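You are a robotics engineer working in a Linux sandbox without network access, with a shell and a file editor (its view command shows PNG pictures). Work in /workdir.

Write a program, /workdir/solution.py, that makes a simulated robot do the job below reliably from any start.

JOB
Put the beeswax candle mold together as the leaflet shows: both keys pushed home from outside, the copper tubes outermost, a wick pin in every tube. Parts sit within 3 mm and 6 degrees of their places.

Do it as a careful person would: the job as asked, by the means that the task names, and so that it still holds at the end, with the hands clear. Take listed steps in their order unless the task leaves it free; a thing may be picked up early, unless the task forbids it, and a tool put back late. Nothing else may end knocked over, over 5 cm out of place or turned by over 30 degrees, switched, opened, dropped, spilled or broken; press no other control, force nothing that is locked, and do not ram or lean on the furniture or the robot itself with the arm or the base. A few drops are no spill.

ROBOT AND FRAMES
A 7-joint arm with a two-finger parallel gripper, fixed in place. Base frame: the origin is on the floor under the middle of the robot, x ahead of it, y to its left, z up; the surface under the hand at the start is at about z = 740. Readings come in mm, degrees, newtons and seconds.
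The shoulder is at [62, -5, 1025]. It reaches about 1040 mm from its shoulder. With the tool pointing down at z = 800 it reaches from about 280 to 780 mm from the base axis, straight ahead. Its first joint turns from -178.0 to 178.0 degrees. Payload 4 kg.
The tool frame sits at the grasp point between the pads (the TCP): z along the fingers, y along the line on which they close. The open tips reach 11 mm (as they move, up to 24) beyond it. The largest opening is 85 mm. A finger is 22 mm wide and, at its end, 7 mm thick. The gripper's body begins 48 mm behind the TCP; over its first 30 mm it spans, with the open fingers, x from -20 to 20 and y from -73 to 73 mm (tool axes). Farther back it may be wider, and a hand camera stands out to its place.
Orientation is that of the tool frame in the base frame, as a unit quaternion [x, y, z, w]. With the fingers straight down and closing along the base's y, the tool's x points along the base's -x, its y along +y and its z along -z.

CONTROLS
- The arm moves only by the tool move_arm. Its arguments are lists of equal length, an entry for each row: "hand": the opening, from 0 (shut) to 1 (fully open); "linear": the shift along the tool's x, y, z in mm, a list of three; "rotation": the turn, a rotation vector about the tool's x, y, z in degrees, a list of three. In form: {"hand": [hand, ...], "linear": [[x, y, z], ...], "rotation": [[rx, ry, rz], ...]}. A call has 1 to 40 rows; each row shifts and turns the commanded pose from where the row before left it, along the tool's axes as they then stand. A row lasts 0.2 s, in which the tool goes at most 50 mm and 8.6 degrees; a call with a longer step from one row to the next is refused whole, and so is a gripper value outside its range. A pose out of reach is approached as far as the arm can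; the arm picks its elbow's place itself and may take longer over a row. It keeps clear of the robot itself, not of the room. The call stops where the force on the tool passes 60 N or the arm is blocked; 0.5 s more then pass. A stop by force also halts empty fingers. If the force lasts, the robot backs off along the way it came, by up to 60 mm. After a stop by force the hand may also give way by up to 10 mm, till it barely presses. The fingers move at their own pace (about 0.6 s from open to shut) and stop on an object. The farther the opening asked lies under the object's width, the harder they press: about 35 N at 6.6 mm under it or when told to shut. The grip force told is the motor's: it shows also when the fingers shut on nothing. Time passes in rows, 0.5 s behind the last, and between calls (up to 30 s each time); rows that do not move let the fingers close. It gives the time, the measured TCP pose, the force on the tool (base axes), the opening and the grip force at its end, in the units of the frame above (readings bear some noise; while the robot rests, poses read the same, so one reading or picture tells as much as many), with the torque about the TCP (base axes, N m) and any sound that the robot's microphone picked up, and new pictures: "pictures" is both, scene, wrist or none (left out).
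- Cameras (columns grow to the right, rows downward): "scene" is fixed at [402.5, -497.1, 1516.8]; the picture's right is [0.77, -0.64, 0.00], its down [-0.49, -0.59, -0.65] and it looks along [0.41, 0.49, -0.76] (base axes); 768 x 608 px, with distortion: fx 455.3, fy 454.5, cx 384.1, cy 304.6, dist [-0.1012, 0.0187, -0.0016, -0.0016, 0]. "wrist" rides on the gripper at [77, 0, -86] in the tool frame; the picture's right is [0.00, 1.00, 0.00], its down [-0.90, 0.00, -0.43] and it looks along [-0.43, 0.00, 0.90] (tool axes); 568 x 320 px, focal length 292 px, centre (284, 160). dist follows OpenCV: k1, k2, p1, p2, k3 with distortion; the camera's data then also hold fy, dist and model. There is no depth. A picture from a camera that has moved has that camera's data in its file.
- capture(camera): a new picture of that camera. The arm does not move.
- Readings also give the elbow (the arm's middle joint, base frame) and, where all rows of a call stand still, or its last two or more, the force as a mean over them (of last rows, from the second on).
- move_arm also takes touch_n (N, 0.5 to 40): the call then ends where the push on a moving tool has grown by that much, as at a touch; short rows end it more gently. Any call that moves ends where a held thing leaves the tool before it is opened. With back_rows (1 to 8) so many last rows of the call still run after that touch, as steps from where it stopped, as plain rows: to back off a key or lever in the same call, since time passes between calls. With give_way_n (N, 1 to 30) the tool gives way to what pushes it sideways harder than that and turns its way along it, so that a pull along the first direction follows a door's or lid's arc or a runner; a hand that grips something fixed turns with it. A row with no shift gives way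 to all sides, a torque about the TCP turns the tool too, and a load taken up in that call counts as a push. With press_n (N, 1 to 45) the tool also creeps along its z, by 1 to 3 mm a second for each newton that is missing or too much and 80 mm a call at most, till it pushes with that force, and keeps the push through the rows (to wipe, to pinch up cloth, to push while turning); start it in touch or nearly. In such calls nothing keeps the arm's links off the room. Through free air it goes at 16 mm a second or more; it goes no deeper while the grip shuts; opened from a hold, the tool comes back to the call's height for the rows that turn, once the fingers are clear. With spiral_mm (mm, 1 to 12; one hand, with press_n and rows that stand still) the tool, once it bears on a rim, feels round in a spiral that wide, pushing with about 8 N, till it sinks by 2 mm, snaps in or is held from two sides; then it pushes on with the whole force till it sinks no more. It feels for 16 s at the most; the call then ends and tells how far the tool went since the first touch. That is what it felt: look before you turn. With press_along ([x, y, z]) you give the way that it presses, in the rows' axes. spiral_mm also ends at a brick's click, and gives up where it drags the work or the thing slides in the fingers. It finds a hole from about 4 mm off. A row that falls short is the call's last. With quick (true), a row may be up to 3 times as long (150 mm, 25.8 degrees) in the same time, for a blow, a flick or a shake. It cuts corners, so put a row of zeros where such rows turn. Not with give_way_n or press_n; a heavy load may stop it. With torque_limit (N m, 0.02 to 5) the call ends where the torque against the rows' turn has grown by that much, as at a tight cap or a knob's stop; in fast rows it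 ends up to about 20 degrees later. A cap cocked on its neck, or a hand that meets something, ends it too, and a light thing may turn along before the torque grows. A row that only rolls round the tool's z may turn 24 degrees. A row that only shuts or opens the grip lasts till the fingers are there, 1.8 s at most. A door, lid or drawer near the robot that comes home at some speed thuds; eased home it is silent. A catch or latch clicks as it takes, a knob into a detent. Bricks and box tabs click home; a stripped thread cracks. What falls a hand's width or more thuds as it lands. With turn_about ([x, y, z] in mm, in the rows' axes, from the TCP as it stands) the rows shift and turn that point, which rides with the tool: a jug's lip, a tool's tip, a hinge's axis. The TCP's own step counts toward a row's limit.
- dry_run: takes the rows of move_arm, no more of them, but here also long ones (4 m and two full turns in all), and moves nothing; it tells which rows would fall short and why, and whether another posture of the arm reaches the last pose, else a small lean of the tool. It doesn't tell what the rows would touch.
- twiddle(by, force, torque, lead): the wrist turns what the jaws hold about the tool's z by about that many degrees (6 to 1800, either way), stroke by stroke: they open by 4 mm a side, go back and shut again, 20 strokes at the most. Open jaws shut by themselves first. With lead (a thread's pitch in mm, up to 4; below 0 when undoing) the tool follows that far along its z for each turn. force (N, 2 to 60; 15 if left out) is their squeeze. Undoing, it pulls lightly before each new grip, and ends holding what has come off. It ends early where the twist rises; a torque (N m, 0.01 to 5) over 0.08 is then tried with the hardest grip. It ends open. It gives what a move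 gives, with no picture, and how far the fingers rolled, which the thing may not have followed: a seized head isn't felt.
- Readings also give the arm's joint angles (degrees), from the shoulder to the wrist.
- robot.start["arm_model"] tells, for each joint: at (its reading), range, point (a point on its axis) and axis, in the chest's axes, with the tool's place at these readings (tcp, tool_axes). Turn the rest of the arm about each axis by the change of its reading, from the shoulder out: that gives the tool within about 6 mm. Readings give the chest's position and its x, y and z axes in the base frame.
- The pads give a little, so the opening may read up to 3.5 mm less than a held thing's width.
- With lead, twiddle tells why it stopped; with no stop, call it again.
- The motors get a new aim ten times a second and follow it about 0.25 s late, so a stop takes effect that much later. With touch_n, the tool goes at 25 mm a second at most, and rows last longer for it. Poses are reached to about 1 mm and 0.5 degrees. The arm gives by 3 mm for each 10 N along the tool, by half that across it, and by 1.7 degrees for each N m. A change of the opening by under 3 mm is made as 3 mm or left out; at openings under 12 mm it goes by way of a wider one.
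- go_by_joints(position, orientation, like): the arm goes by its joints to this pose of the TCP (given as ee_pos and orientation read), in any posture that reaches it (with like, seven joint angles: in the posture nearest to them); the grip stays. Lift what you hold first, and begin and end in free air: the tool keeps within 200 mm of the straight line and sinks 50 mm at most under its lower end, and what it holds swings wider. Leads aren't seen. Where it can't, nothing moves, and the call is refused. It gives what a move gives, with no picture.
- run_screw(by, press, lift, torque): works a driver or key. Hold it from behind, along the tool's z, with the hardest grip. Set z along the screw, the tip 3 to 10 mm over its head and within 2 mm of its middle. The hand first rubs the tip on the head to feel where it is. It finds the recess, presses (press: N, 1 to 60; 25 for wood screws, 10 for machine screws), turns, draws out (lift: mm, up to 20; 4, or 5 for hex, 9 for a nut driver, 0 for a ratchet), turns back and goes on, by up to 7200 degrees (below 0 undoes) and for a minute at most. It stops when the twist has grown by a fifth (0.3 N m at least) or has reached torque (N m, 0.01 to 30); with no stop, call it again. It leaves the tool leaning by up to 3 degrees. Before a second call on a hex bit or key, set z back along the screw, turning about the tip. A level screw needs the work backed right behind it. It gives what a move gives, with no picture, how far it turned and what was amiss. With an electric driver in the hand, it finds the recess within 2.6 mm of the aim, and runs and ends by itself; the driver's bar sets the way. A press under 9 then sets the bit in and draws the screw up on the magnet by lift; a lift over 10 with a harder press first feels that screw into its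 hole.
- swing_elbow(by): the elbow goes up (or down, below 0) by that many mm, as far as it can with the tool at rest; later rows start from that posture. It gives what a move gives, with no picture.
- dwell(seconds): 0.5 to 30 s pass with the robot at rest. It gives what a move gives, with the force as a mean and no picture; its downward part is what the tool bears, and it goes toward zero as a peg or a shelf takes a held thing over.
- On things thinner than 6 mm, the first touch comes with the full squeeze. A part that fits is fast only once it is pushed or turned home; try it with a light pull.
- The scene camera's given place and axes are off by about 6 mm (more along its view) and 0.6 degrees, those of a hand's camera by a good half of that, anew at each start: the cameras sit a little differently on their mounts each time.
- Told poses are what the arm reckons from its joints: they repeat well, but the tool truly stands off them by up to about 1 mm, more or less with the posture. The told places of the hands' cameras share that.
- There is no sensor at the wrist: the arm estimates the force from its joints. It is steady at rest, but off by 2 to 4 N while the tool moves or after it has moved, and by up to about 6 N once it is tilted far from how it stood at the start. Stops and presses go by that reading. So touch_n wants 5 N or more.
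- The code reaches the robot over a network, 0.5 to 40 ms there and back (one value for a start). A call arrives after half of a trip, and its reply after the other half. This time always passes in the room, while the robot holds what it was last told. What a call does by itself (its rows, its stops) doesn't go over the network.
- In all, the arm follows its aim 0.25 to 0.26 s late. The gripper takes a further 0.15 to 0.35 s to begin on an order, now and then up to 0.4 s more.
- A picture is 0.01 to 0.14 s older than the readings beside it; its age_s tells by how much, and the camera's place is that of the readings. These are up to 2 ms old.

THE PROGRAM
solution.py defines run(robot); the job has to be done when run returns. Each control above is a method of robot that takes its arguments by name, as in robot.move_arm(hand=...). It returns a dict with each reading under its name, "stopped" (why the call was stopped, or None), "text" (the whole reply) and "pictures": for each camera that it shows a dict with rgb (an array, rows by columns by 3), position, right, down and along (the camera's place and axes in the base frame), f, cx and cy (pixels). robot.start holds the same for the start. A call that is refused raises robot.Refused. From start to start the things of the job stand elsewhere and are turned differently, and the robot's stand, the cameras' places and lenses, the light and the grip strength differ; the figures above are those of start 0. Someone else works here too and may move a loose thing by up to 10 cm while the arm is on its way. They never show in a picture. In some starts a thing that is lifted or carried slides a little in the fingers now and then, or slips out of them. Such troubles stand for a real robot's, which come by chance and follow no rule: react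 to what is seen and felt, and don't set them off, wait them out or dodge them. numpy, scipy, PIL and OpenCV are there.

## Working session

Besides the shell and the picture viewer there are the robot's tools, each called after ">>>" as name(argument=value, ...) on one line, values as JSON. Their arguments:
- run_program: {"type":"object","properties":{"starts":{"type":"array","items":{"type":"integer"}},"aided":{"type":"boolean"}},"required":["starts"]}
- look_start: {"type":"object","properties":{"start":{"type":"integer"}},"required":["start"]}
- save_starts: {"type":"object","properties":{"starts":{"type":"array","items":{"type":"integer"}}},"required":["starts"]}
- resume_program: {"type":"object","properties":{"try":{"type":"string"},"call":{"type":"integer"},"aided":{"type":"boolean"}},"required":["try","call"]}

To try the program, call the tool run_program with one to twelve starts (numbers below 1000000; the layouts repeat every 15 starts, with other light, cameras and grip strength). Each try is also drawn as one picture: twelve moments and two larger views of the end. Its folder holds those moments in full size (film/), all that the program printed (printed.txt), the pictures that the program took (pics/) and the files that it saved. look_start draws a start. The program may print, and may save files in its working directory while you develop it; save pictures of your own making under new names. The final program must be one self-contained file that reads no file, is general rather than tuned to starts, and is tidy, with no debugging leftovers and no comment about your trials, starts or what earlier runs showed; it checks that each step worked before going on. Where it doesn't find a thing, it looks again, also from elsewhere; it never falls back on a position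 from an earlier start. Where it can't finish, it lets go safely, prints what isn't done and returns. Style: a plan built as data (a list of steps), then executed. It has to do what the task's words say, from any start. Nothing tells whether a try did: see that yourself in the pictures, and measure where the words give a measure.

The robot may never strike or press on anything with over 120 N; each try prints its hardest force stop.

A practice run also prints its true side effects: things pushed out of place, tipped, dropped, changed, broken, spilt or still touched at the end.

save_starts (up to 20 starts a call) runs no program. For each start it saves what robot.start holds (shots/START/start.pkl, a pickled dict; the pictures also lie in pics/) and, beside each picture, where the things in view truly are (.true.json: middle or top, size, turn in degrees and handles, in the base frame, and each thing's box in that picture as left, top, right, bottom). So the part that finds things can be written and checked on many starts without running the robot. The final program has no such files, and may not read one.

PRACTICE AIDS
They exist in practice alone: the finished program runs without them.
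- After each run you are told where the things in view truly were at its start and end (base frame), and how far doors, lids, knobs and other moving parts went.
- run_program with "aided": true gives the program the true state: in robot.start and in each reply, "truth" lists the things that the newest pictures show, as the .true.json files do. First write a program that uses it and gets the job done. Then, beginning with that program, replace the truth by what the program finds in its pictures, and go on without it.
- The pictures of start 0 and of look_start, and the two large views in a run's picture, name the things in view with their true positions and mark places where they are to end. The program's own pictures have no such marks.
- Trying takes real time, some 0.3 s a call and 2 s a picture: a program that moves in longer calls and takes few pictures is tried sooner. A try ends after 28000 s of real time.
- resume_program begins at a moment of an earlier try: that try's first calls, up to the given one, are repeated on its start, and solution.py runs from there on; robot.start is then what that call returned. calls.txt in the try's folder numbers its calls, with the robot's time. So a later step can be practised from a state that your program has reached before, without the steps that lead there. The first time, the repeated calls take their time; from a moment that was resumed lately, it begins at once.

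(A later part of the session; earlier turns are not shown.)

```bash
cd /workdir; cat src/35_find.py; cat src/30_view.py
```

```text
# ---------------------------------------------------------------- finding and fitting
# A "look" is a view together with its cover: the depth from which on other things hide what lies behind.

def stiffness(shift, tilt, axes=np.eye(3)):
    """How firmly a pose is believed, from its likely errors along (mm) and about (degrees) the axes."""
    spread = np.r_[np.broadcast_to(shift, 3), np.radians(np.broadcast_to(tilt, 3))]
    frame = np.kron(np.eye(2), axes)
    return frame @ np.diag(spread ** -2.0) @ frame.T


LEVEL = stiffness((20, 20, 0.5), (0.1, 0.1, 10))
LOOSE = stiffness(8, 12)
SURE = {"pin": 0.45}
RANGE = 950.0


def fit(T, members, belief, reaches=(4, 3, 2, 1.5, 1.5), mount=None):
    """Moves a rigid group from T till its edges lie on those of the pictures. Each member is a shape, its pose
    in the group and its looks. With `mount`, the camera's place on the hand is corrected too."""
    expected = T
    for reach in reaches:
        normal, pull = np.zeros((12, 12)), np.zeros(12)
        normal[:6, :6], normal[6:, 6:] = belief, stiffness(4, 0.4) if mount else stiffness(1e-4, 1e-4)
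        pull[:6] = belief @ difference(expected, T)
        if mount:
            pull[6:] = normal[6:, 6:] @ difference(np.eye(4), mount[0])
        for shape, place, looks in members:
            for view, cover in looks:
                points, offset, slope, contrast, _ = view.misfit(shape, T @ place, cover, reach)
                axes, eye = view.camera[:3, :3], view.camera[:3, 3]
                rates = np.hstack([slope, np.cross(points - T[:3, 3], slope),
                                   -slope @ axes, -np.cross(points - eye, slope) @ axes])
                weight = np.clip((contrast - 0.8) / 4, 0, 1) / (1 + (4 * offset / reach) ** 2)
                normal += rates.T @ (rates * weight[:, None])
                pull += rates.T @ (weight * offset)
        change = np.linalg.solve(normal, pull)
        T = nudged(T, change[:6])
        if mount:
            mount[0] = nudged(mount[0], change[6:])
    return T


def fit_part(kind, T, looks, belief, reaches):
    """Fits a single part. A pin that is about upright stands in a hole, and is kept quite upright."""
    if kind == "pin" and angle(T[:3, 2], Z) < 12:
        T = flat(*(apply(T, KNOB) - KNOB), heading(T[:3, 0]))
        belief = belief + stiffness(FAR, (0.01, 0.01, 1))
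    return fit(T, [(SHAPES[kind], np.eye(4), looks)], belief, reaches)


def colour_votes(shape, poses, view, cover):
    """For each pose, how many skin points show their own colour in the view, and how many are to be seen."""
    points, normals, materials = shape.skin
    votes = np.zeros((2, len(poses)))
    for material in sorted(set(materials) & set(COLOURS)):
        own = np.flatnonzero(materials == material)[:60]
        world = points[own] @ poses[:, :3, :3].mT + poses[:, None, :3, 3]
        facing = ((view.camera[:3, 3] - world) * (normals[own] @ poses[:, :3, :3].mT)).sum(-1) > 0
        seen, _, whole = view.seen(world, cover)
        votes += [(view.colour(material)[whole[..., 1], whole[..., 0]] * (seen & facing)).sum(1), (seen & facing).sum(1)]
    return votes


def edge_votes(agreement, seen, groups, count):
    """As colour_votes, for edges: sums in groups of four ways to a pose, so that short edges count too."""
    total, number = (np.bincount(groups, w, 4 * count).reshape(count, 4) for w in (agreement * seen, seen))
    return np.array([(total / np.sqrt(number + 3)).sum(1), (number / np.sqrt(number + 3)).sum(1)])


def likeness(shape, poses, looks):
    """A quick measure of how well each of many poses explains the pictures."""
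    points, tangents, n1, n2, crease = (column[::1 + len(shape.outline[0]) // 300] for column in shape.outline)
    colours, edges = np.zeros((2, 2, len(poses)))
    world, ahead = (p @ poses[:, :3, :3].mT + poses[:, None, :3, 3] for p in (points, points + tangents))
    for view, cover in looks:
        shown = view.may_show(poses[:, :3, 3], shape.radius)
        colours[:, shown] += colour_votes(shape, poses[shown], view, cover)
        eyes = np.einsum("ni,nij->nj", view.camera[:3, 3] - poses[:, :3, 3], poses[:, :3, :3])
        a, b = (eyes @ n.T > (points * n).sum(1) for n in (n1, n2))
        k, i = np.nonzero(((a != b) | (crease & a & b)) & shown[:, None])
        seen, pixels, whole = view.seen(world[k, i], cover)
        ways = way(view.project(ahead[k, i])[0] - pixels, 8)
        edges += edge_votes(view.strokes[ways, whole[:, 1], whole[:, 0]] / 255, seen, 4 * k + ways // 2, len(poses))
    return edges[0] / (edges[1] + 5) * (0.2 + colours[0] / (colours[1] + 5))


def quality(shape, T, looks):
    """How well the pictures bear out the shape at this pose, from 0 to 1."""
    colours, edges = np.zeros((2, 2, 1))
    for view, cover in looks:
        colours += colour_votes(shape, T[None], view, cover)
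        _, offset, _, contrast, ways = view.misfit(shape, T, cover, 2)
        edges += edge_votes(np.clip((contrast - 0.7) / 2, 0, 1) * np.exp(-(offset / 1.2) ** 2), np.ones(len(ways)), ways, 1)
    return (edges[0] / (edges[1] + 3) * np.minimum(1, 0.1 + 1.5 * colours[0] / (colours[1] + 1))).item()


def colour_map(material, points, looks):
    """How well the pictures agree on the material at each of these points; 0.3 where none shows it."""
    votes = np.zeros((2,) + points.shape[:-1], np.float32)
    for view, cover in looks:
        seen, _, whole = view.seen(points, cover)
        votes += [seen * view.colour(material)[whole[..., 1], whole[..., 0]], seen]
    return (votes[0] + 0.1) / (votes[1] + 0.33)


def grid(low, high, cell):
    axes = [np.arange(a, b, cell) for a, b in zip(low[:2], high[:2])]
    return np.stack(np.meshgrid(*axes, [0.0], indexing="ij"), -1)[:, :, 0]


def guesses(kind, looks, area, floor):
    """Resting poses within an area (a Solid) at which the pictures show the thing's colours."""
    shape = SHAPES[kind]
    cell = float(np.clip(shape.radius / 18, 3.5, 8))
    border = int(shape.radius / cell) + 4
    ground = grid(area.corners.min(0) - border * cell, area.corners.max(0) + border * cell, cell)
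    centres = ground[border:-border, border:-border]
    outside = area.distance(centres + floor * Z) > 0
    layer = lru_cache(maxsize=None)(lambda material, z: colour_map(material, ground + z * Z, looks))

    def correlate(points, materials):
        total = np.zeros(outside.shape, np.float32)
        for (x, y, z), material in zip(points, materials):
            i, j = round(x / cell) + border, round(y / cell) + border
            total += layer(material, 10 * round(z / 10))[i:i + total.shape[0], j:j + total.shape[1]]
        return total / len(points)

    found = []
    points, normals, materials = shape.skin
    shown = sorted(set(materials) & set(COLOURS))
    for stance in STANCES.get(kind, [UPRIGHT]):
        height = floor - (shape.corners @ stance[2]).min()
        own = np.concatenate([np.flatnonzero((normals @ stance[2] > -0.1) & (materials == m))[:60 // len(shown)]
                              for m in shown])
        body = points[own] @ stance.T + height * Z
        halo = body + unit(body * (1, 1, 0) / (np.ptp(body, axis=0) + 1) ** 2) * np.ptp(body, axis=0)[:2].min()
        halo = np.clip(halo, body.min(0) - (9, 9, 0), body.max(0) + (9, 9, 0))
        is_round = kind in ROUND and abs(stance[2, 2]) > 0.99
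        yaws = np.arange(0, 1 if is_round else 360, np.degrees(1.6 * cell / np.linalg.norm(body[:, :2], axis=1).max()))
        scores = np.array([correlate(body @ R.T, materials[own]) - 0.4 * correlate(halo[::2] @ R.T, materials[own[::2]]) - outside
                           for R in (turn(Z, yaw) for yaw in yaws)])
        peaks = np.argwhere((scores > 0.2) & (scores >= maximum_filter(scores, 3, mode="wrap")))
        found += [pose(centres[i, j] + height * Z, turn(Z, yaws[k]) @ stance)
                  for k, i, j in peaks[np.argsort(-scores[tuple(peaks.T)])[:400]]]
    return found


def best_apart(kind, scores, poses, count):
    """The best poses, without those that nearly repeat a better one."""
    poses, kept = np.array(poses).reshape(-1, 4, 4)[np.argsort(-np.array(scores))], []
    while len(poses) and len(kept) < count:
        kept.append(poses[0])
        poses = poses[apart(kind, poses, poses[0]) > 8]
    return kept


def buried(shape, poses, bodies):
    """For each pose, the share of the shape that would be inside other bodies."""
    points = shape.skin[0][:40] @ poses[..., :3, :3].mT + poses[..., None, :3, 3]
    inside = np.zeros(points.shape[:-1], bool)
    for other, T in bodies:
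        near = np.linalg.norm(points - T[:3, 3], axis=-1) < other.radius
        inside[near] |= other.distance(apply(inv(T), points[near])) < -1
    return inside.mean(-1)


def clash(kind, T, others):
    """Whether a thing at T would take the room of one of its kind at any of the other poses."""
    shape = SHAPES[kind]
    return any(apart(kind, T, U) < 20 or buried(shape, T, [(shape, U)]) > 0.05 for U in others)


def stirred(kind, poses, copies, random):
    """The poses, and copies of them that are shifted and turned a little at random."""
    corners, free = SHAPES[kind].corners, kind in STANCES
    lever = np.array([np.linalg.norm(np.cross(corners, axis), axis=1).max() for axis in (X, Y, Z)])
    poses = np.repeat(np.reshape(poses, (-1, 4, 4)), copies, axis=0)
    steps = random.normal(size=(len(poses), 6)) * random.uniform(0.2, 1.3, (len(poses), 1))
    steps[::copies] = 0
    shifts = steps[:, :3] * (3 + 0.05 * free * np.ptp(corners, axis=0))
    poses[:, :3, 3] += np.einsum("nij,nj->ni", poses[:, :3, :3], shifts) * (1, 1, 0.7 * free)
    turns = steps[:, 3:] * np.minimum(5 / lever, 0.17) * (free, free, 1)
    poses[:, :3, :3] = poses[:, :3, :3] @ Rotation.from_rotvec(turns).as_matrix()
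    return poses


def search(kind, looks, bodies, area, floors, count, hints=()):
    """Up to `count` things of a kind among known bodies, as pairs of quality and pose, best first."""
    shape, random = SHAPES[kind], np.random.default_rng(0)
    belief = stiffness((8, 8, 3), 10) if kind in STANCES else LEVEL
    queue = np.array([T for floor in floors for T in guesses(kind, looks, area, floor)]).reshape(-1, 4, 4)
    queue = queue[buried(shape, queue, bodies) < 0.5]
    queue = best_apart(kind, likeness(shape, queue, looks), queue, 300)
    taken = [T for other, T in bodies if other.radius == shape.radius]
    tried, found = [], []

    def consider(poses):
        for T in poses:
            near = [look for look in looks if look[0].may_show(T[:3, 3], shape.radius)]
            T = fit_part(kind, T, near, belief, (6, 5, 4, 3, 2, 1.5))
            in_range = kind not in STANCES or np.linalg.norm(T[:2, 3]) < RANGE
            if in_range and shape.lowest(T) > TABLE - 6 and buried(shape, T, bodies) < 0.5:
                tried.append((quality(shape, T, near), T))
        found.clear()
        for score, T in sorted(tried, key=lambda pair: -pair[0]):
            if score > 0.25 and len(found) < count and not clash(kind, T, taken + [U for _, U in found]):
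                found.append((score, T))

    consider(hints)
    for _ in range(2 + count):
        batch, queue = queue[:12], queue[12:]
        for _ in range(3):
            batch = stirred(kind, batch, 20, random)
            batch = batch[likeness(shape, batch, looks).reshape(-1, 20).argmax(1) + np.arange(0, len(batch), 20)]
        consider([*batch, *stirred(kind, [T for score, T in found if score < 0.78], 4, random)])
        sure = [T for score, T in found if score > SURE.get(kind, 0.66)]
        if len(sure) == count:
            break
        queue = [T for T in queue if not clash(kind, T, sure)]
    consider([T @ other for _, T in found for other in LOOKALIKES.get(kind, [])])
    return found


def table_top(looks, height):
    """The table's outline, a little widened, as a tall Solid."""
    ground = grid((200, -800), (1050, 900), 10) + height * Z
    wood = np.uint8(colour_map("table", ground, looks) > 0.6)
    small, large = (ground[cv2.morphologyEx(wood, cv2.MORPH_OPEN, np.ones((n, n))) > 0] for n in (3, 7))
    if not len(large):
        raise Trouble("the table is not to be seen")
    points = small[np.abs(small[:, 1] - np.clip(small[:, 1], large[:, 1].min(), large[:, 1].max())) < 60]
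    return Solid((points[:, None] + box(30, 30, 600)).reshape(-1, 3))


# ---------------------------------------------------------------- pictures

def way(vectors, count):
    """Sorts lines in a picture by their direction into so many classes."""
    return np.rint(np.arctan2(vectors[:, 1], vectors[:, 0]) * count / np.pi).astype(int) % count


class View:
    """A picture of the hand camera. `mount` is a one-item list with the camera's true place on its told one."""

    def __init__(self, picture, tool, width, mount):
        self.rgb, self.f = picture["rgb"], picture["f"]
        self.centre = np.array([picture["cx"], picture["cy"]]) - 0.5
        if "dist" in picture:
            lens = np.array([[self.f, 0, self.centre[0]], [0, picture["fy"], self.centre[1]], Z])
            self.rgb = cv2.undistort(self.rgb, lens, np.array(picture["dist"]), None, lens * (1, self.f / lens[1, 1], 1))
        axes = np.column_stack([picture[k] for k in ("right", "down", "along")])
        self.told = pose(picture["position"], Rotation.from_matrix(axes).as_matrix())
        self.size = np.array(self.rgb.shape[1::-1])
        self.tool, self.width, self.mount = tool, width, mount
        self.patches, self.maps = {}, {}

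    @property
    def camera(self):
        return self.told @ self.mount[0]

    def project(self, points):
        """Pixel and depth of points given in the base frame."""
        q = apply(inv(self.camera), points)
        return q[..., :2] / np.maximum(q[..., 2:], 1.0) * self.f + self.centre, q[..., 2]

    def may_show(self, centres, radius):
        pixels, depth = self.project(centres)
        slack = 0.7 * radius * self.f / np.maximum(depth, 1)[..., None]
        return (depth > 20) & (np.abs(pixels - self.centre) < self.size / 2 + slack).all(-1)

    def rays(self, pixels):
        return np.insert((pixels - self.centre) / self.f, 2, 1.0, axis=-1) @ self.camera[:3, :3].T

    def at_height(self, pixels, z):
        rays, eye = self.rays(pixels), self.camera[:3, 3]
        return eye + rays * (z - eye[2]) / np.minimum(rays[..., 2:], -1e-3)

    @cached_property
    def lab(self):
        lab = cv2.cvtColor(self.rgb.astype(np.float32) / 255, cv2.COLOR_RGB2Lab)
        return cv2.GaussianBlur(lab * np.float32([1, 0.7, 0.7]), (0, 0), 0.6)

    @cached_property
    def tones(self):
        """Each pixel's two colour ratios and its brightness, as logarithms and relative to the table's."""
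        r, g, b = np.moveaxis(np.log(cv2.GaussianBlur(self.rgb.astype(np.float32), (0, 0), 0.8) + 6), -1, 0)
        tones, table = np.stack([r - g, b - g, (r + g) / 2], -1), np.float32([0.23, -0.41, 5.1])
        for spread in ((0.11, 0.15, 0.45), (0.05, 0.08, 0.3)):
            like = tones[::2, ::2][(np.abs(tones[::2, ::2] - table) < spread).all(-1)]
            table = np.median(like, axis=0) if len(like) > 500 else table
        return tones - table

    def colour(self, material):
        """How well each pixel's colour suits the material, from 0 to 1."""
        if material not in self.maps:
            low, high = np.float32(COLOURS[material]).T
            inside = np.minimum(self.tones - low, high - self.tones) / np.float32([0.04, 0.1, 0.2])
            self.maps[material] = np.clip(inside.min(-1) + 0.5, 0, 1)
            if material == "cream":
                paleness, table = self.tones[..., 2] - 3 * self.tones[..., 0], self.colour("table")
                around = cv2.blur(paleness * table, (121, 121)) / (cv2.blur(table, (121, 121)) + 0.1)
                self.maps[material] *= np.clip((paleness - around) / 0.18, 0.4, 1)
        return self.maps[material]

    @cached_property
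    def strokes(self):
        """For each of eight directions, how near each pixel is to an edge that runs that way, from 0 to 255."""
        dy, dx = np.gradient(self.lab, axis=(0, 1))
        across = [np.linalg.norm(dy * np.float32(np.cos(a)) - dx * np.float32(np.sin(a)), axis=2)
                  for a in np.arange(8) * np.pi / 8]
        lines = [np.clip((across[k] - across[k - 4] - 0.6) / 2, 0, 1) for k in range(8)]
        return np.uint8(255 * np.minimum([2.2 * cv2.GaussianBlur(line, (0, 0), 3) for line in lines], 1))

    def patch(self, solid, T):
        """The window of the picture that a convex body covers, and its depth there."""
        pixels, depth = self.project(apply(T, solid.corners))
        low, high = np.clip([pixels.min(0) - 1, pixels.max(0) + 2], 0, self.size).astype(int)
        if depth.max() < 1 or (high <= low).any():
            return None
        rays = self.rays(np.stack(np.meshgrid(np.arange(low[0], high[0]), np.arange(low[1], high[1])), -1))
        slope = np.tensordot((solid.normals @ T[:3, :3].T).astype(np.float32), rays.astype(np.float32), (1, 2))
        gap = solid.normals @ apply(inv(T), self.camera[:3, 3]) + solid.offsets
        with np.errstate(divide="ignore", invalid="ignore"):
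            cut = -gap.astype(np.float32)[:, None, None] / slope
        enter, leave = np.where(slope < 0, cut, 0).max(0), np.where(slope > 0, cut, FAR).min(0)
        return np.s_[low[1]:high[1], low[0]:high[0]], np.where(enter < leave, enter, FAR)

    def render(self, bodies):
        """Depth picture of (shape, pose) pairs."""
        depth = np.full(self.rgb.shape[:2], FAR, np.float32)
        for shape, T in bodies:
            key = (id(shape), (inv(self.camera) @ T).round(3).tobytes())
            if key not in self.patches:
                self.patches[key] = [p for p in (self.patch(s, T) for s in shape.solids) if p]
            for window, patch in self.patches[key]:
                np.minimum(depth[window], patch, out=depth[window])
        return depth

    def cover(self, bodies, load=None):
        """Depth from which on the bodies, the fingers and their load hide what lies behind, with a margin."""
        hand = [(finger_shape(round(self.width)), self.tool)] + ([(load[0], self.tool @ load[1])] if load else [])
        depth = np.minimum(cv2.erode(self.render(hand), np.ones((11, 11))), cv2.erode(self.render(bodies), np.ones((3, 3))) + 4)
        depth[:3], depth[-3:], depth[:, :3], depth[:, -3:] = 0, 0, 0, 0
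        return depth

    def clear_of(self, bodies, margin):
        """Which pixels are more than a margin away from these bodies."""
        return cv2.erode(self.render(bodies), np.ones((2 * margin + 1,) * 2)) == FAR

    def seen(self, points, cover):
        """Which points are in plain view, and their pixels."""
        pixels, depth = self.project(points)
        whole = np.clip(np.rint(pixels), 0, self.size - 1).astype(int)
        return (depth > 20) & (depth < cover[whole[..., 1], whole[..., 0]]), pixels, whole

    def edges(self, shape, T, cover):
        """The shape's visible edge points: in the base frame, as pixels, and the edges' normals in the picture."""
        points, tangents, n1, n2, crease = shape.outline
        eye = apply(inv(T), self.camera[:3, 3])
        towards = unit(eye - points)
        a, b = (towards * n1).sum(1), (towards * n2).sum(1)
        i = np.flatnonzero(((a > 0) != (b > 0)) | (crease & (a > 0.1) & (b > 0.1)))
        i = i[self.seen(apply(T, points[i]), cover)[0]]
        for solid in shape.solids:
            i = i[~solid.hides(points[i], eye)]
        world = apply(T, points[i])
        pixels = self.project(world)[0]
        along = self.project(apply(T, points[i] + 0.1 * tangents[i]))[0] - pixels
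        return world, pixels, unit(along)[:, ::-1] * (1, -1)

    def nearest_edge(self, pixels, normals, reach):
        """Along each normal, the distance to the likeliest edge within reach (pixels) and its contrast."""
        steps = np.arange(-reach - 1, reach + 1.01, 0.5)
        profile = 0
        for side in (-1, 0, 1):
            grid = pixels[:, None] + steps[:, None] * normals[:, None] + side * normals[:, None, ::-1] * (1, -1)
            profile = profile + cv2.remap(self.lab, grid.astype(np.float32), None, cv2.INTER_CUBIC,
                                          borderMode=cv2.BORDER_REPLICATE) / 3
        slope = np.linalg.norm(profile[:, 2:] - profile[:, :-2], axis=2)
        before, here, after, steps = slope[:, :-2], slope[:, 1:-1], slope[:, 2:], steps[2:-2]
        merit = (here >= before) * (here > after) * np.minimum(here, 8) * np.exp(-(steps / reach) ** 2)
        best = np.arange(len(pixels)), merit.argmax(1)
        shift = (before - after)[best] / np.minimum((before - 2 * here + after)[best], -1e-6)
        return steps[best[1]] + 0.25 * np.clip(shift, -2, 2), here[best] * (merit[best] > 0)

    def ridge_end(self, start, way):
        """The last row of a thin upright line that runs from a pixel down (1) or up (-1) over a plain ground."""
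        rows = np.arange(round(start[1]), self.size[1] if way > 0 else -1, way)
        band = self.lab[rows, round(start[0]) - 11:round(start[0]) + 12]
        left, middle, right = band[:, :-12], band[:, 6:-6], band[:, 12:]
        ridge = np.linalg.norm(middle - (left + right) / 2, axis=2) - np.linalg.norm(left - right, axis=2) / 2
        return rows[np.argmax(np.cumsum(np.clip(ridge.max(1) - 3.5, -3, 0.5)))]

    def misfit(self, shape, T, cover, reach):
        """For each visible edge point: its place, its distance from the picture's edge (pixels), how that
        shrinks as the point moves, the contrast of that edge, and which of four ways it runs."""
        world, pixels, normals = self.edges(shape, T, cover)
        if not len(world):
            return world, np.zeros(0), world, np.zeros(0), np.zeros(0, int)
        offset, contrast = self.nearest_edge(pixels, normals, reach)
        q = apply(inv(self.camera), world)
        slope = np.column_stack([normals, -(normals * q[:, :2]).sum(1) / q[:, 2]]) * self.f / q[:, 2:]
        return world, offset, slope @ self.camera[:3, :3].T, contrast, way(normals, 4)
```

```bash
cd /workdir; cat src/20_parts.py; cat dev/lib.py; cat dev/hooks.py; ls runs/022_start94 | head -30; ls runs/022_start94/pics | head -20
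```

```text
# ---------------------------------------------------------------- the things of the job

TABLE = 740.0
TALLEST = 145.0
FLOORS = [TABLE + height for height in (4, 24, 50, 114)]
END_X = 118.0
TUBE_X = (np.arange(6) - 2.5) * 32.0
RACK_HOLES = [(x, y) for x in (-105.0, -40.0) for y in (-70.0, 0.0, 70.0)]
SOCKETS = [(-5.0, -72.0), (95.0, -72.0)]
TRAY_HEIGHT = 8.0
RACK_HEIGHT = 43.6
KNOB, ROD_TIP = 45 * Z, -55.5 * Z

# Where parts can wait: on which carrier, at which poses on it, and from what height they are lowered there.
TUBE_HOMES = ("rack", [pose((x, y, 62)) for x, y in RACK_HOLES], 46)
HOMES = {"pewter": TUBE_HOMES, "copper": TUBE_HOMES,
         "pin": ("rack", [pose((x, y, 63.2)) for x in (40, 105) for y in (-70, 0, 70)], 60),
         "end": ("tray", [flat(x, y, 75.5, 90) for x, y in SOCKETS], 28),
         "strip": ("tray", [pose((x, y, 18)) for x, y in ((0, 15), (40, -8))], 20),
         "top": ("tray", [pose((0, -5, 15)), pose((0, 67, 23.5))], 24)}


def tube_shape(metal):
    return Shape([(metal, lathe((14.2, 54), (14.2, 40))), (metal, lathe((11.1, 40), (9.35, -38), (3.55, -54)))],
                 [(ring(10.1, 54), Z)], step=3.0)


def pin_shape():
    fin = np.vstack([box(17, 2.4, (26, 30.5)), rectangle(6, 2.4, 19)])
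    cross = [("brass", c @ turn(Z, a)) for a in (0, 90) for c in (box(26, 2.4, (30.5, 33)), fin)]
    return Shape([("red", lathe((5.6, 55.5), (7.4, 52.3), (7.4, 33))),
                  ("steel", np.vstack([ring(1.55, z, sides=12) for z in (ROD_TIP[2], 30.5)]))] + cross, step=2.5)


def end_shape():
    hole = np.array([(0, -5.7, 38.4), (0, 5.7, 38.4), (0, 5.7, 51.1), (0, -5.7, 51.1)])
    return Shape([("wood", box(14, 56, (-49.5, 25))),
                  ("wood", np.vstack([box(14, 36, (25, 62.5)), rectangle(9, 28, 67)])),
                  ("wood", np.vstack([box(14, 36, (-63, -49.5)), rectangle(9, 30, -67)]))],
                 [(hole + 7 * s * X, s * X) for s in (-1, 1)], step=3.0)


SHAPES = {
    "base": Shape([("wood", box(290, 90, 24))],
                  [(rectangle(197.8, 31.7, 12), Z)] + [(rectangle(15.2, 37.2, 12, s * END_X), Z) for s in (-1, 1)]),
    "strip": Shape([("rubber", box(196, 30, 20))], [(ring(9.7, 10, x), Z) for x in TUBE_X]),
    "end": end_shape(),
    "top": Shape([("wood", box(290, 56, 14))],
                 [(c, s * Z) for s in (-1, 1) for c in [ring(11.8, 7 * s, x) for x in TUBE_X]
                  + [rectangle(15.4, 37.4, 7 * s, x) for x in (-END_X, END_X)]]),
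    "key": Shape([("cream", box((2, 24), 18, (-10, 9.6))),
                  ("cream", np.vstack([box((-18, 2), 10.3, (-10, 1.1)), box((-24, -23), 6, (-8, -1))]))], step=2.0),
    "pewter": tube_shape("pewter"),
    "copper": tube_shape("copper"),
    "pin": pin_shape(),
    "tray": Shape([("slate", box(299.5, 209.5, (0, TRAY_HEIGHT)))]
                  + [("pine", box(60, 38, (8, 26)) + (x, y, 0)) for x, y in SOCKETS]
                  + [("pine", box(8, 60, (8, 16.5)) + (x, 67, 0)) for x in (-96, 96)], step=6.0),
    "rack": Shape([("slate", box(279.5, 209.5, (0, TRAY_HEIGHT))),
                   ("pine", box((-130, -15), 190, (8, RACK_HEIGHT))), ("pine", box((20, 125), 190, (8, 58)))],
                  [(ring(11.3, RACK_HEIGHT, x, y, 12), Z) for x, y in RACK_HOLES], step=6.0),
    "leaflet": Shape([("white", box((0, 3), 410, (0, 298)) @ turn(Y, 30).T + (-94, 0, 1.5)),
                      ("white", box(188, 410, (0, 2)))], step=10.0),
    "pan": Shape([("laundry", np.vstack([ring(radius, z, x, y, 12) for radius, z in ((32, 0), (35, 74))
                                         for x, y, _ in rectangle(160, 220, 0)]))], step=10.0),
}

# The ways each thing can rest, as turns from upright; things that stay where they are only stand level.
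UPRIGHT = np.eye(3)
STANCES = {"strip": [UPRIGHT, turn(X, 90)], "top": [UPRIGHT], "end": [UPRIGHT, turn(Y, 90)],
           "key": [UPRIGHT, turn(Y, 90), turn(X, 90), turn(X, -90), turn(Y, -16) @ turn(X, 180)],
           "pewter": [UPRIGHT, turn(Y, 25), turn(Y, 86.5), turn(Y, 180)], "pin": [UPRIGHT, turn(Y, 98) @ turn(Z, 45)]}
STANCES["copper"] = STANCES["pewter"]
TUBES = ("pewter", "copper")
ROUND = (*TUBES, "pin")
INVENTORY = {"base": 1, "leaflet": 1, "pan": 1, "rack": 1, "top": 1, "end": 2, "strip": 1, "tray": 1,
             "pin": 6, "pewter": 4, "copper": 2, "key": 2}
LARGE = list(INVENTORY)[:8]
SCENERY = ("leaflet", "pan")
CARRIERS = ("rack", "tray")
HALF_TURN = [np.eye(4), spin(Z, 180)]
SYMMETRY = {"base": HALF_TURN, "strip": HALF_TURN, "top": HALF_TURN, "end": HALF_TURN, "pan": HALF_TURN,
            "pin": [spin(Z, a) for a in range(0, 360, 90)]}

# Poses in which a thing looks much the same, and which a search therefore tries as well.
LOOKALIKES = {"strip": [pose((x, 0, 0)) for x in (-32, 32)], "top": [pose((x, 0, 0)) for x in (-32, 32)],
              "pewter": [spin(Y, 173)], "copper": [spin(Y, 173)], "key": [spin(X, a) for a in (90, 180, 270)]}

# Ranges of red over green, blue over green and brightness, as logarithms and relative to the table's.
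COLOURS = {"table": ((-0.04, 0.07), (-0.25, 0.08), (-0.5, 0.3)), "pine": ((-0.03, 0.25), (-1.8, -0.07), (-1.3, 0.2)),
           "cream": ((-0.16, 0.1), (-0.6, 0.27), (-1.0, 0.5)), "wood": ((0.27, 0.95), (-1.6, 0.2), (-2.4, -0.2)),
           "copper": ((0.2, 0.95), (-2.2, 0.1), (-2.4, 0.2)), "red": ((0.8, 2.0), (-1.6, 0.6), (-1.5, 0.0)),
           "pewter": ((-0.55, -0.05), (0.1, 0.85), (-1.55, 0.4)), "slate": ((-0.55, 0.05), (0.2, 0.9), (-2.4, -0.45)),
           "rubber": ((-0.06, 0.45), (0.1, 0.9), (-2.7, -1.35)), "white": ((-0.4, -0.06), (0.17, 0.7), (-0.8, 0.5)),
           "laundry": ((-1.8, -0.05), (-0.4, 0.7), (-1.6, 0.5))}


def apart(kind, poses, T):
    """How far any corner of a thing at each of these poses is from where T puts it, symmetry allowed for."""
    corners = SHAPES[kind].corners
    girth = 0.5 if kind == "pin" else kind not in ROUND
    marks = box(*np.column_stack([corners.min(0), corners.max(0)])) * (girth, girth, 1)
    placed = marks @ poses[..., :3, :3].mT + poses[..., None, :3, 3]
    return np.min([np.linalg.norm(placed - apply(T @ S, marks), axis=-1).max(-1)
                   for S in SYMMETRY.get(kind, [np.eye(4)])], axis=0)


@dataclass(eq=False)
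class Thing:
    kind: str
    pose: np.ndarray
    place: np.ndarray = None  # its pose relative to the base, once it belongs to the mold
    astray: bool = False  # it has fallen, and lies only somewhere near its pose
    fumbles: tuple = ()  # tool poses from which a grasp has failed

    @property
    def shape(self):
        return SHAPES[self.kind]

    @property
    def body(self):
        return self.shape, self.pose


# ---------------------------------------------------------------- the hand

def tip_reach(width):
    """How far the finger tips stand beyond the TCP at this opening."""
    return np.sqrt(57.15 ** 2 - (width / 2 - 4.9) ** 2) - 32.6


@lru_cache(maxsize=None)
def finger_shape(width):
    """Both fingers in the tool frame at an opening in whole mm."""
    def link(half, *outline):
        return np.array([(x, y, z) for x in (-half, half) for y, z in outline], float)

    y, z = width / 2, tip_reach(width)
    elbow = 54 + 0.2 * width
    finger = [link(11, (y, z - 38), (y, z - 3), (y + 7, z - 3), (y + 7, z - 38)),
              link(8, (y, z - 3), (y, z), (y + 7, z), (y + 7, z - 3)),
              link(8, (y + 7, z - 42), (y + 7, z - 6.5), (y + 13.5, z - 6.5), (y + 13.5, z - 42)),
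              link(14, (y + 1, z - 38), (y + 15, z - 38), (y + 32, z - 46), (y + 32, z - 58), (y + 1, z - 54)),
              link(14, (y + 19, z - 52), (y + 32, z - 48), (elbow + 2, -64), (elbow, -88), (30, -92)),
              link(20, (y + 1, z - 42), (y + 14, z - 42), (22, -80), (5, -80))]
    return Shape([("hand", c * (1, s, 1)) for c in finger for s in (-1, 1)])


WRIST = Shape([("hand", c) for c in (
    box(40, 84, (-80, -52)), lathe((42, -76), (44, -140)), lathe((48, -140), (50, -360)),
    box((66, 106), 40, (-122, -86)), box((40, 100), 96, (-200, -122)), box((-76, -40), 44, (-140, -88)))], step=8.0)
import glob,pickle,sys,time,os
from PIL import Image
for _f in sorted(glob.glob('/workdir/src/*.py')): exec(compile(open(_f).read(),_f,'exec'))
np.set_printoptions(precision=2,suppress=True,linewidth=170)
def sv(s): return pickle.load(open(sorted(glob.glob(f'/workdir/runs/*_start{s}/survey.pkl'))[-1],'rb'))
def mkview(r,mount,cam='wrist'):
    return View(r['pictures'][cam],pose(r['ee_pos'],Rotation.from_quat(r['orientation']).as_matrix()),r['width'],mount)
def save(ims,f='/workdir/v/a.png',cols=2):
    h=max(i.shape[0] for i in ims);w=max(i.shape[1] for i in ims); M=np.zeros((h*((len(ims)+cols-1)//cols),w*cols,3),np.uint8)
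    for k,i in enumerate(ims): M[k//cols*h:k//cols*h+i.shape[0],k%cols*w:k%cols*w+i.shape[1]]=i
    Image.fromarray(M).save(f)
def overlay(v,bodies,scale=2,crop=None,fingers=False,free=False):
    im=cv2.resize(v.rgb,None,fx=scale,fy=scale,interpolation=cv2.INTER_CUBIC)
    for k,(sh,T) in enumerate(bodies):
        cov=np.full(v.rgb.shape[:2],FAR) if free else v.cover([b for j,b in enumerate(bodies) if j!=k])
        for u in (v.edges(sh,T,cov)[1]+.5)*scale-.5:
            if np.abs(u).max()<5000: cv2.circle(im,(int(round(u[0])),int(round(u[1]))),1 if scale>1.6 else 0,(0,255,255),-1)
    if fingers:
        m=cv2.resize((v.render([(finger_shape(round(v.width)),v.tool)])<FAR).astype(np.uint8),None,fx=scale,fy=scale)
        im[cv2.morphologyEx(m,cv2.MORPH_GRADIENT,np.ones((2,2)))>0]=(255,0,255)
    if crop is not None: im=im[int(crop[1]*scale):int(crop[3]*scale),int(crop[0]*scale):int(crop[2]*scale)]
    return im
GOOD=[15,16,19,20,21,22,23,24,25,26,27,28,29]
KIND={'mold base':'base','sealing strip':'strip','mold end':'end','mold top':'top','locking key':'key','pewter tube':'pewter','copper tube':'copper','wick pin':'pin'}
def truths(replies):
    out=[]
    for r in replies:
        for t in r.get('truth') or []:
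            if t['name'] in KIND and not any(o['name']==t['name'] and np.linalg.norm(np.subtract(o['centre'],t['centre']))<8 for o in out): out.append(t)
    return out
def true_bodies(tr):
    """rough poses from truth lists: [(kind,T,exact)]"""
    out=[]
    for t in tr:
        k=KIND[t['name']]; T=flat(*t['centre'],t['yaw']); out.append((k,T,t['tilt']))
    e=[T for k,T,_ in out if k=='end']
    if len(e)==2:
        yaw=heading(e[0][:3,0])+90; c=(e[0][:3,3]+e[1][:3,3])/2-turn(Z,yaw)@[45,-72,0]; out.append(('tray',flat(c[0],c[1],740,yaw),0))
    p=np.array([T[:3,3] for k,T,_ in out if k=='pin'])
    if len(p)>=4:
        p=p[np.argsort(p[:,0])]; near=p[:3]; near=near[np.argsort(near[:,1])]; yaw=heading(near[2]-near[0])-90
        c=near.mean(0)-turn(Z,yaw)@[40,0,0]; out.append(('rack',flat(c[0],c[1],740,yaw),0))
    return out
class Fake:
    def __init__(s,d): s.start=d[0]
def state(f):
    B=Job(Fake(sv(39))); m,th,area=pickle.load(open(f,'rb')); B.mount[0]=m[0]; B.things[:]=[Thing(*t) for t in th]; B.table_top=Solid(area); return B
import json
CAM=pose((77,0,-86),Rotation.from_matrix(np.column_stack([(0,1,0),(-.903,0,-.43),(-.43,0,.903)])).as_matrix())
def picview(f,mount,width=30):
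    j=json.load(open(f[:-3]+'json')); j['rgb']=np.array(Image.open(f).convert('RGB')); v=View(j,np.eye(4),width,mount); v.tool=v.told@inv(CAM); return v


# ---- dev hooks
import time,pickle,builtins,traceback,os
np.set_printoptions(precision=1,suppress=True,linewidth=200)
_T0=time.time(); _J=[None]; _N=[0]
def log(*a):
    j=_J[0]; pre=f'[{_N[0]:3d} {j.arm.reply["t"]:4.0f} {time.time()-_T0:4.0f} {time.process_time():3.0f}]' if j else ''
    with open('log.txt','a') as f: builtins.print(pre,*a,file=f)
def print(*a): builtins.print(*a); log('PRINT',*a)
def dd(A,B,R=np.eye(3)): d=difference(A,B); return f'{R.T@d[:3]} {np.degrees(R.T@d[3:])}'
def _overlay(v,bodies,name):
    im=cv2.resize(v.rgb,None,fx=2,fy=2,interpolation=cv2.INTER_CUBIC)
    for k,(sh,T) in enumerate(bodies):
        for u in (v.edges(sh,T,v.cover([b for j,b in enumerate(bodies) if j!=k]))[1]+.5)*2-.5: cv2.circle(im,(int(round(u[0])),int(round(u[1]))),1,(0,255,255),-1)
    cv2.imwrite(f'o{_N[0]:03d}_{name}.jpg',im[...,::-1])
def _wrap(cls,name,after=None,before=None):
    f=getattr(cls,name)
    def g(self,*a,**k):
        pre=before(self,*a,**k) if before else None
        r=f(self,*a,**k)
        if after: after(self,r,pre,*a,**k)
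        return r
    setattr(cls,name,g)
def _read(self,r,pre,reply):
    if reply is not self.robot.start: _N[0]+=1
    t=reply.get('text','')
    if reply.get('stopped') or 'out of reach' in t or 'sound' in t.lower():
        log('   reply',reply.get('stopped'),'|',' '.join(l for l in t.split('\n') if 'out of reach' in l or 'sound' in l.lower())[:160],'F',self.force,'w',self.width)
_wrap(Arm,'read',_read)
_wrap(Bench,'__init__',lambda self,r,p,*a:_J.__setitem__(0,self))
def _state(self,name): pickle.dump((self.mount,[(t.kind,t.pose,t.place) for t in self.things],self.table_top.corners),open(f's{_N[0]:03d}_{name}.pkl','wb'))
_wrap(Bench,'survey',lambda self,*a:(log('survey',dd(self.mount[0],np.eye(4)),{k:sum(t.kind==k for t in self.things) for k in INVENTORY if sum(t.kind==k for t in self.things)!=INVENTORY[k]}),_state(self,'survey')))
_wrap(Hand,'locate',lambda self,r,pre,th,*a,**k:log('locate',th.kind,th.pose[:3,3],'up',(100*th.pose[:3,2]).round(),'moved',round(float(apart(th.kind,th.pose,pre)),1),'q',round(self.score,2)),lambda self,th,*a,**k:th.pose)
_wrap(Hand,'study',lambda self,r,pre,th,*a,**k:log('  study',th.kind,round(r[0],2),dd(r[1],th.pose)))
_wrap(Job,'sits',lambda self,r,pre,th,*a:log('SEATED' if r else 'NOT SEATED',th.kind,round(self.verdict[0],2),*self.verdict[1:]))
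def _ch(self,r,pre,view): log('  hold',[int(100*q) for q in self.scores],dd(self.hold,pre),'w',self.arm.width); _overlay(view,[self.held.body]+[t.body for t in self.mold if t.kind in('base','top','end')],'hold')
_wrap(Hand,'check_hold',_ch,lambda self,v:self.hold)
_wrap(Bench,'fit_mold',lambda self,r,pre,*a,**k:log('  mold',round(r,2),dd(self.one('base').pose,pre,pre[:3,:3])),lambda self,*a,**k:self.one('base').pose)
def _pk(self,th,g):
    a=th.pose@g.take.twist@inv(g.hold); K=self.arm.kinematics
    log(f'pick {th.kind} cost {g.cost:.1f} at {g.pinch.centre} w{g.pinch.width} tilt {angle(a[:3,2],-Z):.0f} open {g.take.opening:.0f} room {K.room(a):.0f} to',g.place.carrier and g.place.carrier.kind,g.place.pose[:3,3])
def _pt(self,pl):
    d=self.dock_at(pl); a=pl.pose@d.twist@inv(self.hold); K=self.arm.kinematics
    log(f'put cost {d.cost:.1f} tilt {angle(a[:3,2],-Z):.0f} open {d.opening:.0f} early {d.early} room {K.room(a):.0f} on',pl.carrier and pl.carrier.kind)
_wrap(Hand,'put',None,_pt)
_wrap(Job,'push_home',lambda self,*a:log('  squeezed'))
_wrap(Hand,'shove',None,lambda self,th,tool,shift:log('SHOVE',th.kind,th.pose[:3,3],shift,tool[:3,2]))
_wrap(Job,'set_aside',None,lambda self:log('SET ASIDE'))
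_wrap(Hand,'after_insert',lambda self,r,pre,short,inward,goal:log('  insert short',round(short,1),'F',self.arm.force,dd(self.arm.tool,goal,goal[:3,:3])))
_wrap(Hand,'pick',None,_pk)
_ch0=Hand.check_hold
def _grip(self,r,pre,opening):
    j=_J[0]
    if opening<pre and opening>0: log('  grip err',dd(self.tool,self.aim,self.aim[:3,:3]),'F',self.force)
_wrap(Arm,'grip',_grip,lambda self,o:self.opening)
def _post(self,r,pre,reply):
    q=reply['joint angles']; p=self.kinematics.posture(self.tool) if hasattr(self,'kinematics') else None
    sag=(self.kinematics.shoulder+self.kinematics.elbow(self.tool)[1])[2]-reply['elbow'][2]
    with open('joints.txt','a') as f: builtins.print(_N[0],*np.round(q),*np.round(p),round(sag),round(self.kinematics.room(self.tool)),*self.tool[:3,3].round(),*self.tool[:3,2].round(2),file=f)
_wrap(Arm,'read',_post)
_wrap(Bench,'straighten',None,lambda self:self.arm.wound and log('WOUND',self.arm.reply['joint angles']))
_wrap(Job,'inspect',None,lambda self,step:log('=====',step.name))
_wrap(Hand,'check_rod',lambda self,r,pre:(log('  ROD',dd(self.hold,pre)),_overlay(self.view,[(self.held.shape,self.view.tool@self.hold)],'rod')),lambda self:self.hold)
_wrap(Job,'assemble',None,lambda self,step:(log('=====',step.name),_state(self,step.name.replace(' ',''))))
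if os.path.exists('/workdir/dev/resume.txt'):
    _sv=Bench.survey
    def _resumed(self):
        Bench.survey=_sv
        if self.arm.robot.start['t']<1: return self.survey()
        m,th,area=pickle.load(open(open('/workdir/dev/resume.txt').read().strip(),'rb'))
        self.mount[0]=m[0]; self.things[:]=[Thing(*t) for t in th]; self.table_top=Solid(area); self.picture()
        for s in list(PLAN):
            for t in self.things:
                if t.place is not None and t.kind==s.kind and np.linalg.norm((t.place-s.local)[:3,3])<4: t.place[:3,3]=s.local[:3,3]; self.done[s]=t
        self.move_mold(self.one('base').pose)
        if any(s.stage>5 for s in self.done): self.done[[s for s in PLAN if s.action=='inspect'][0]]=None
    Bench.survey=_resumed
calls.txt
film
film.png
joints.txt
log.txt
o064_hold.jpg
o074_hold.jpg
o076_hold.jpg
o078_hold.jpg
o080_hold.jpg
o082_hold.jpg
o084_hold.jpg
o086_hold.jpg
o091_hold.jpg
o092_hold.jpg
o094_hold.jpg
o096_hold.jpg
o098_hold.jpg
o100_hold.jpg
o102_hold.jpg
o107_hold.jpg
pics
printed.txt
s022_sealingstrip.pkl
s022_survey.pkl
s055_survey.pkl
s1005_survey.pkl
s1037_survey.pkl
s1067_survey.pkl
s1098_survey.pkl
000_scene.json
000_scene.png
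000_wrist.json
000_wrist.png
004_wrist.json
004_wrist.png
005_wrist.json
005_wrist.png
006_wrist.json
006_wrist.png
008_wrist.json
008_wrist.png
009_wrist.json
009_wrist.png
010_wrist.json
010_wrist.png
012_wrist.json
012_wrist.png
013_wrist.json
013_wrist.png
```

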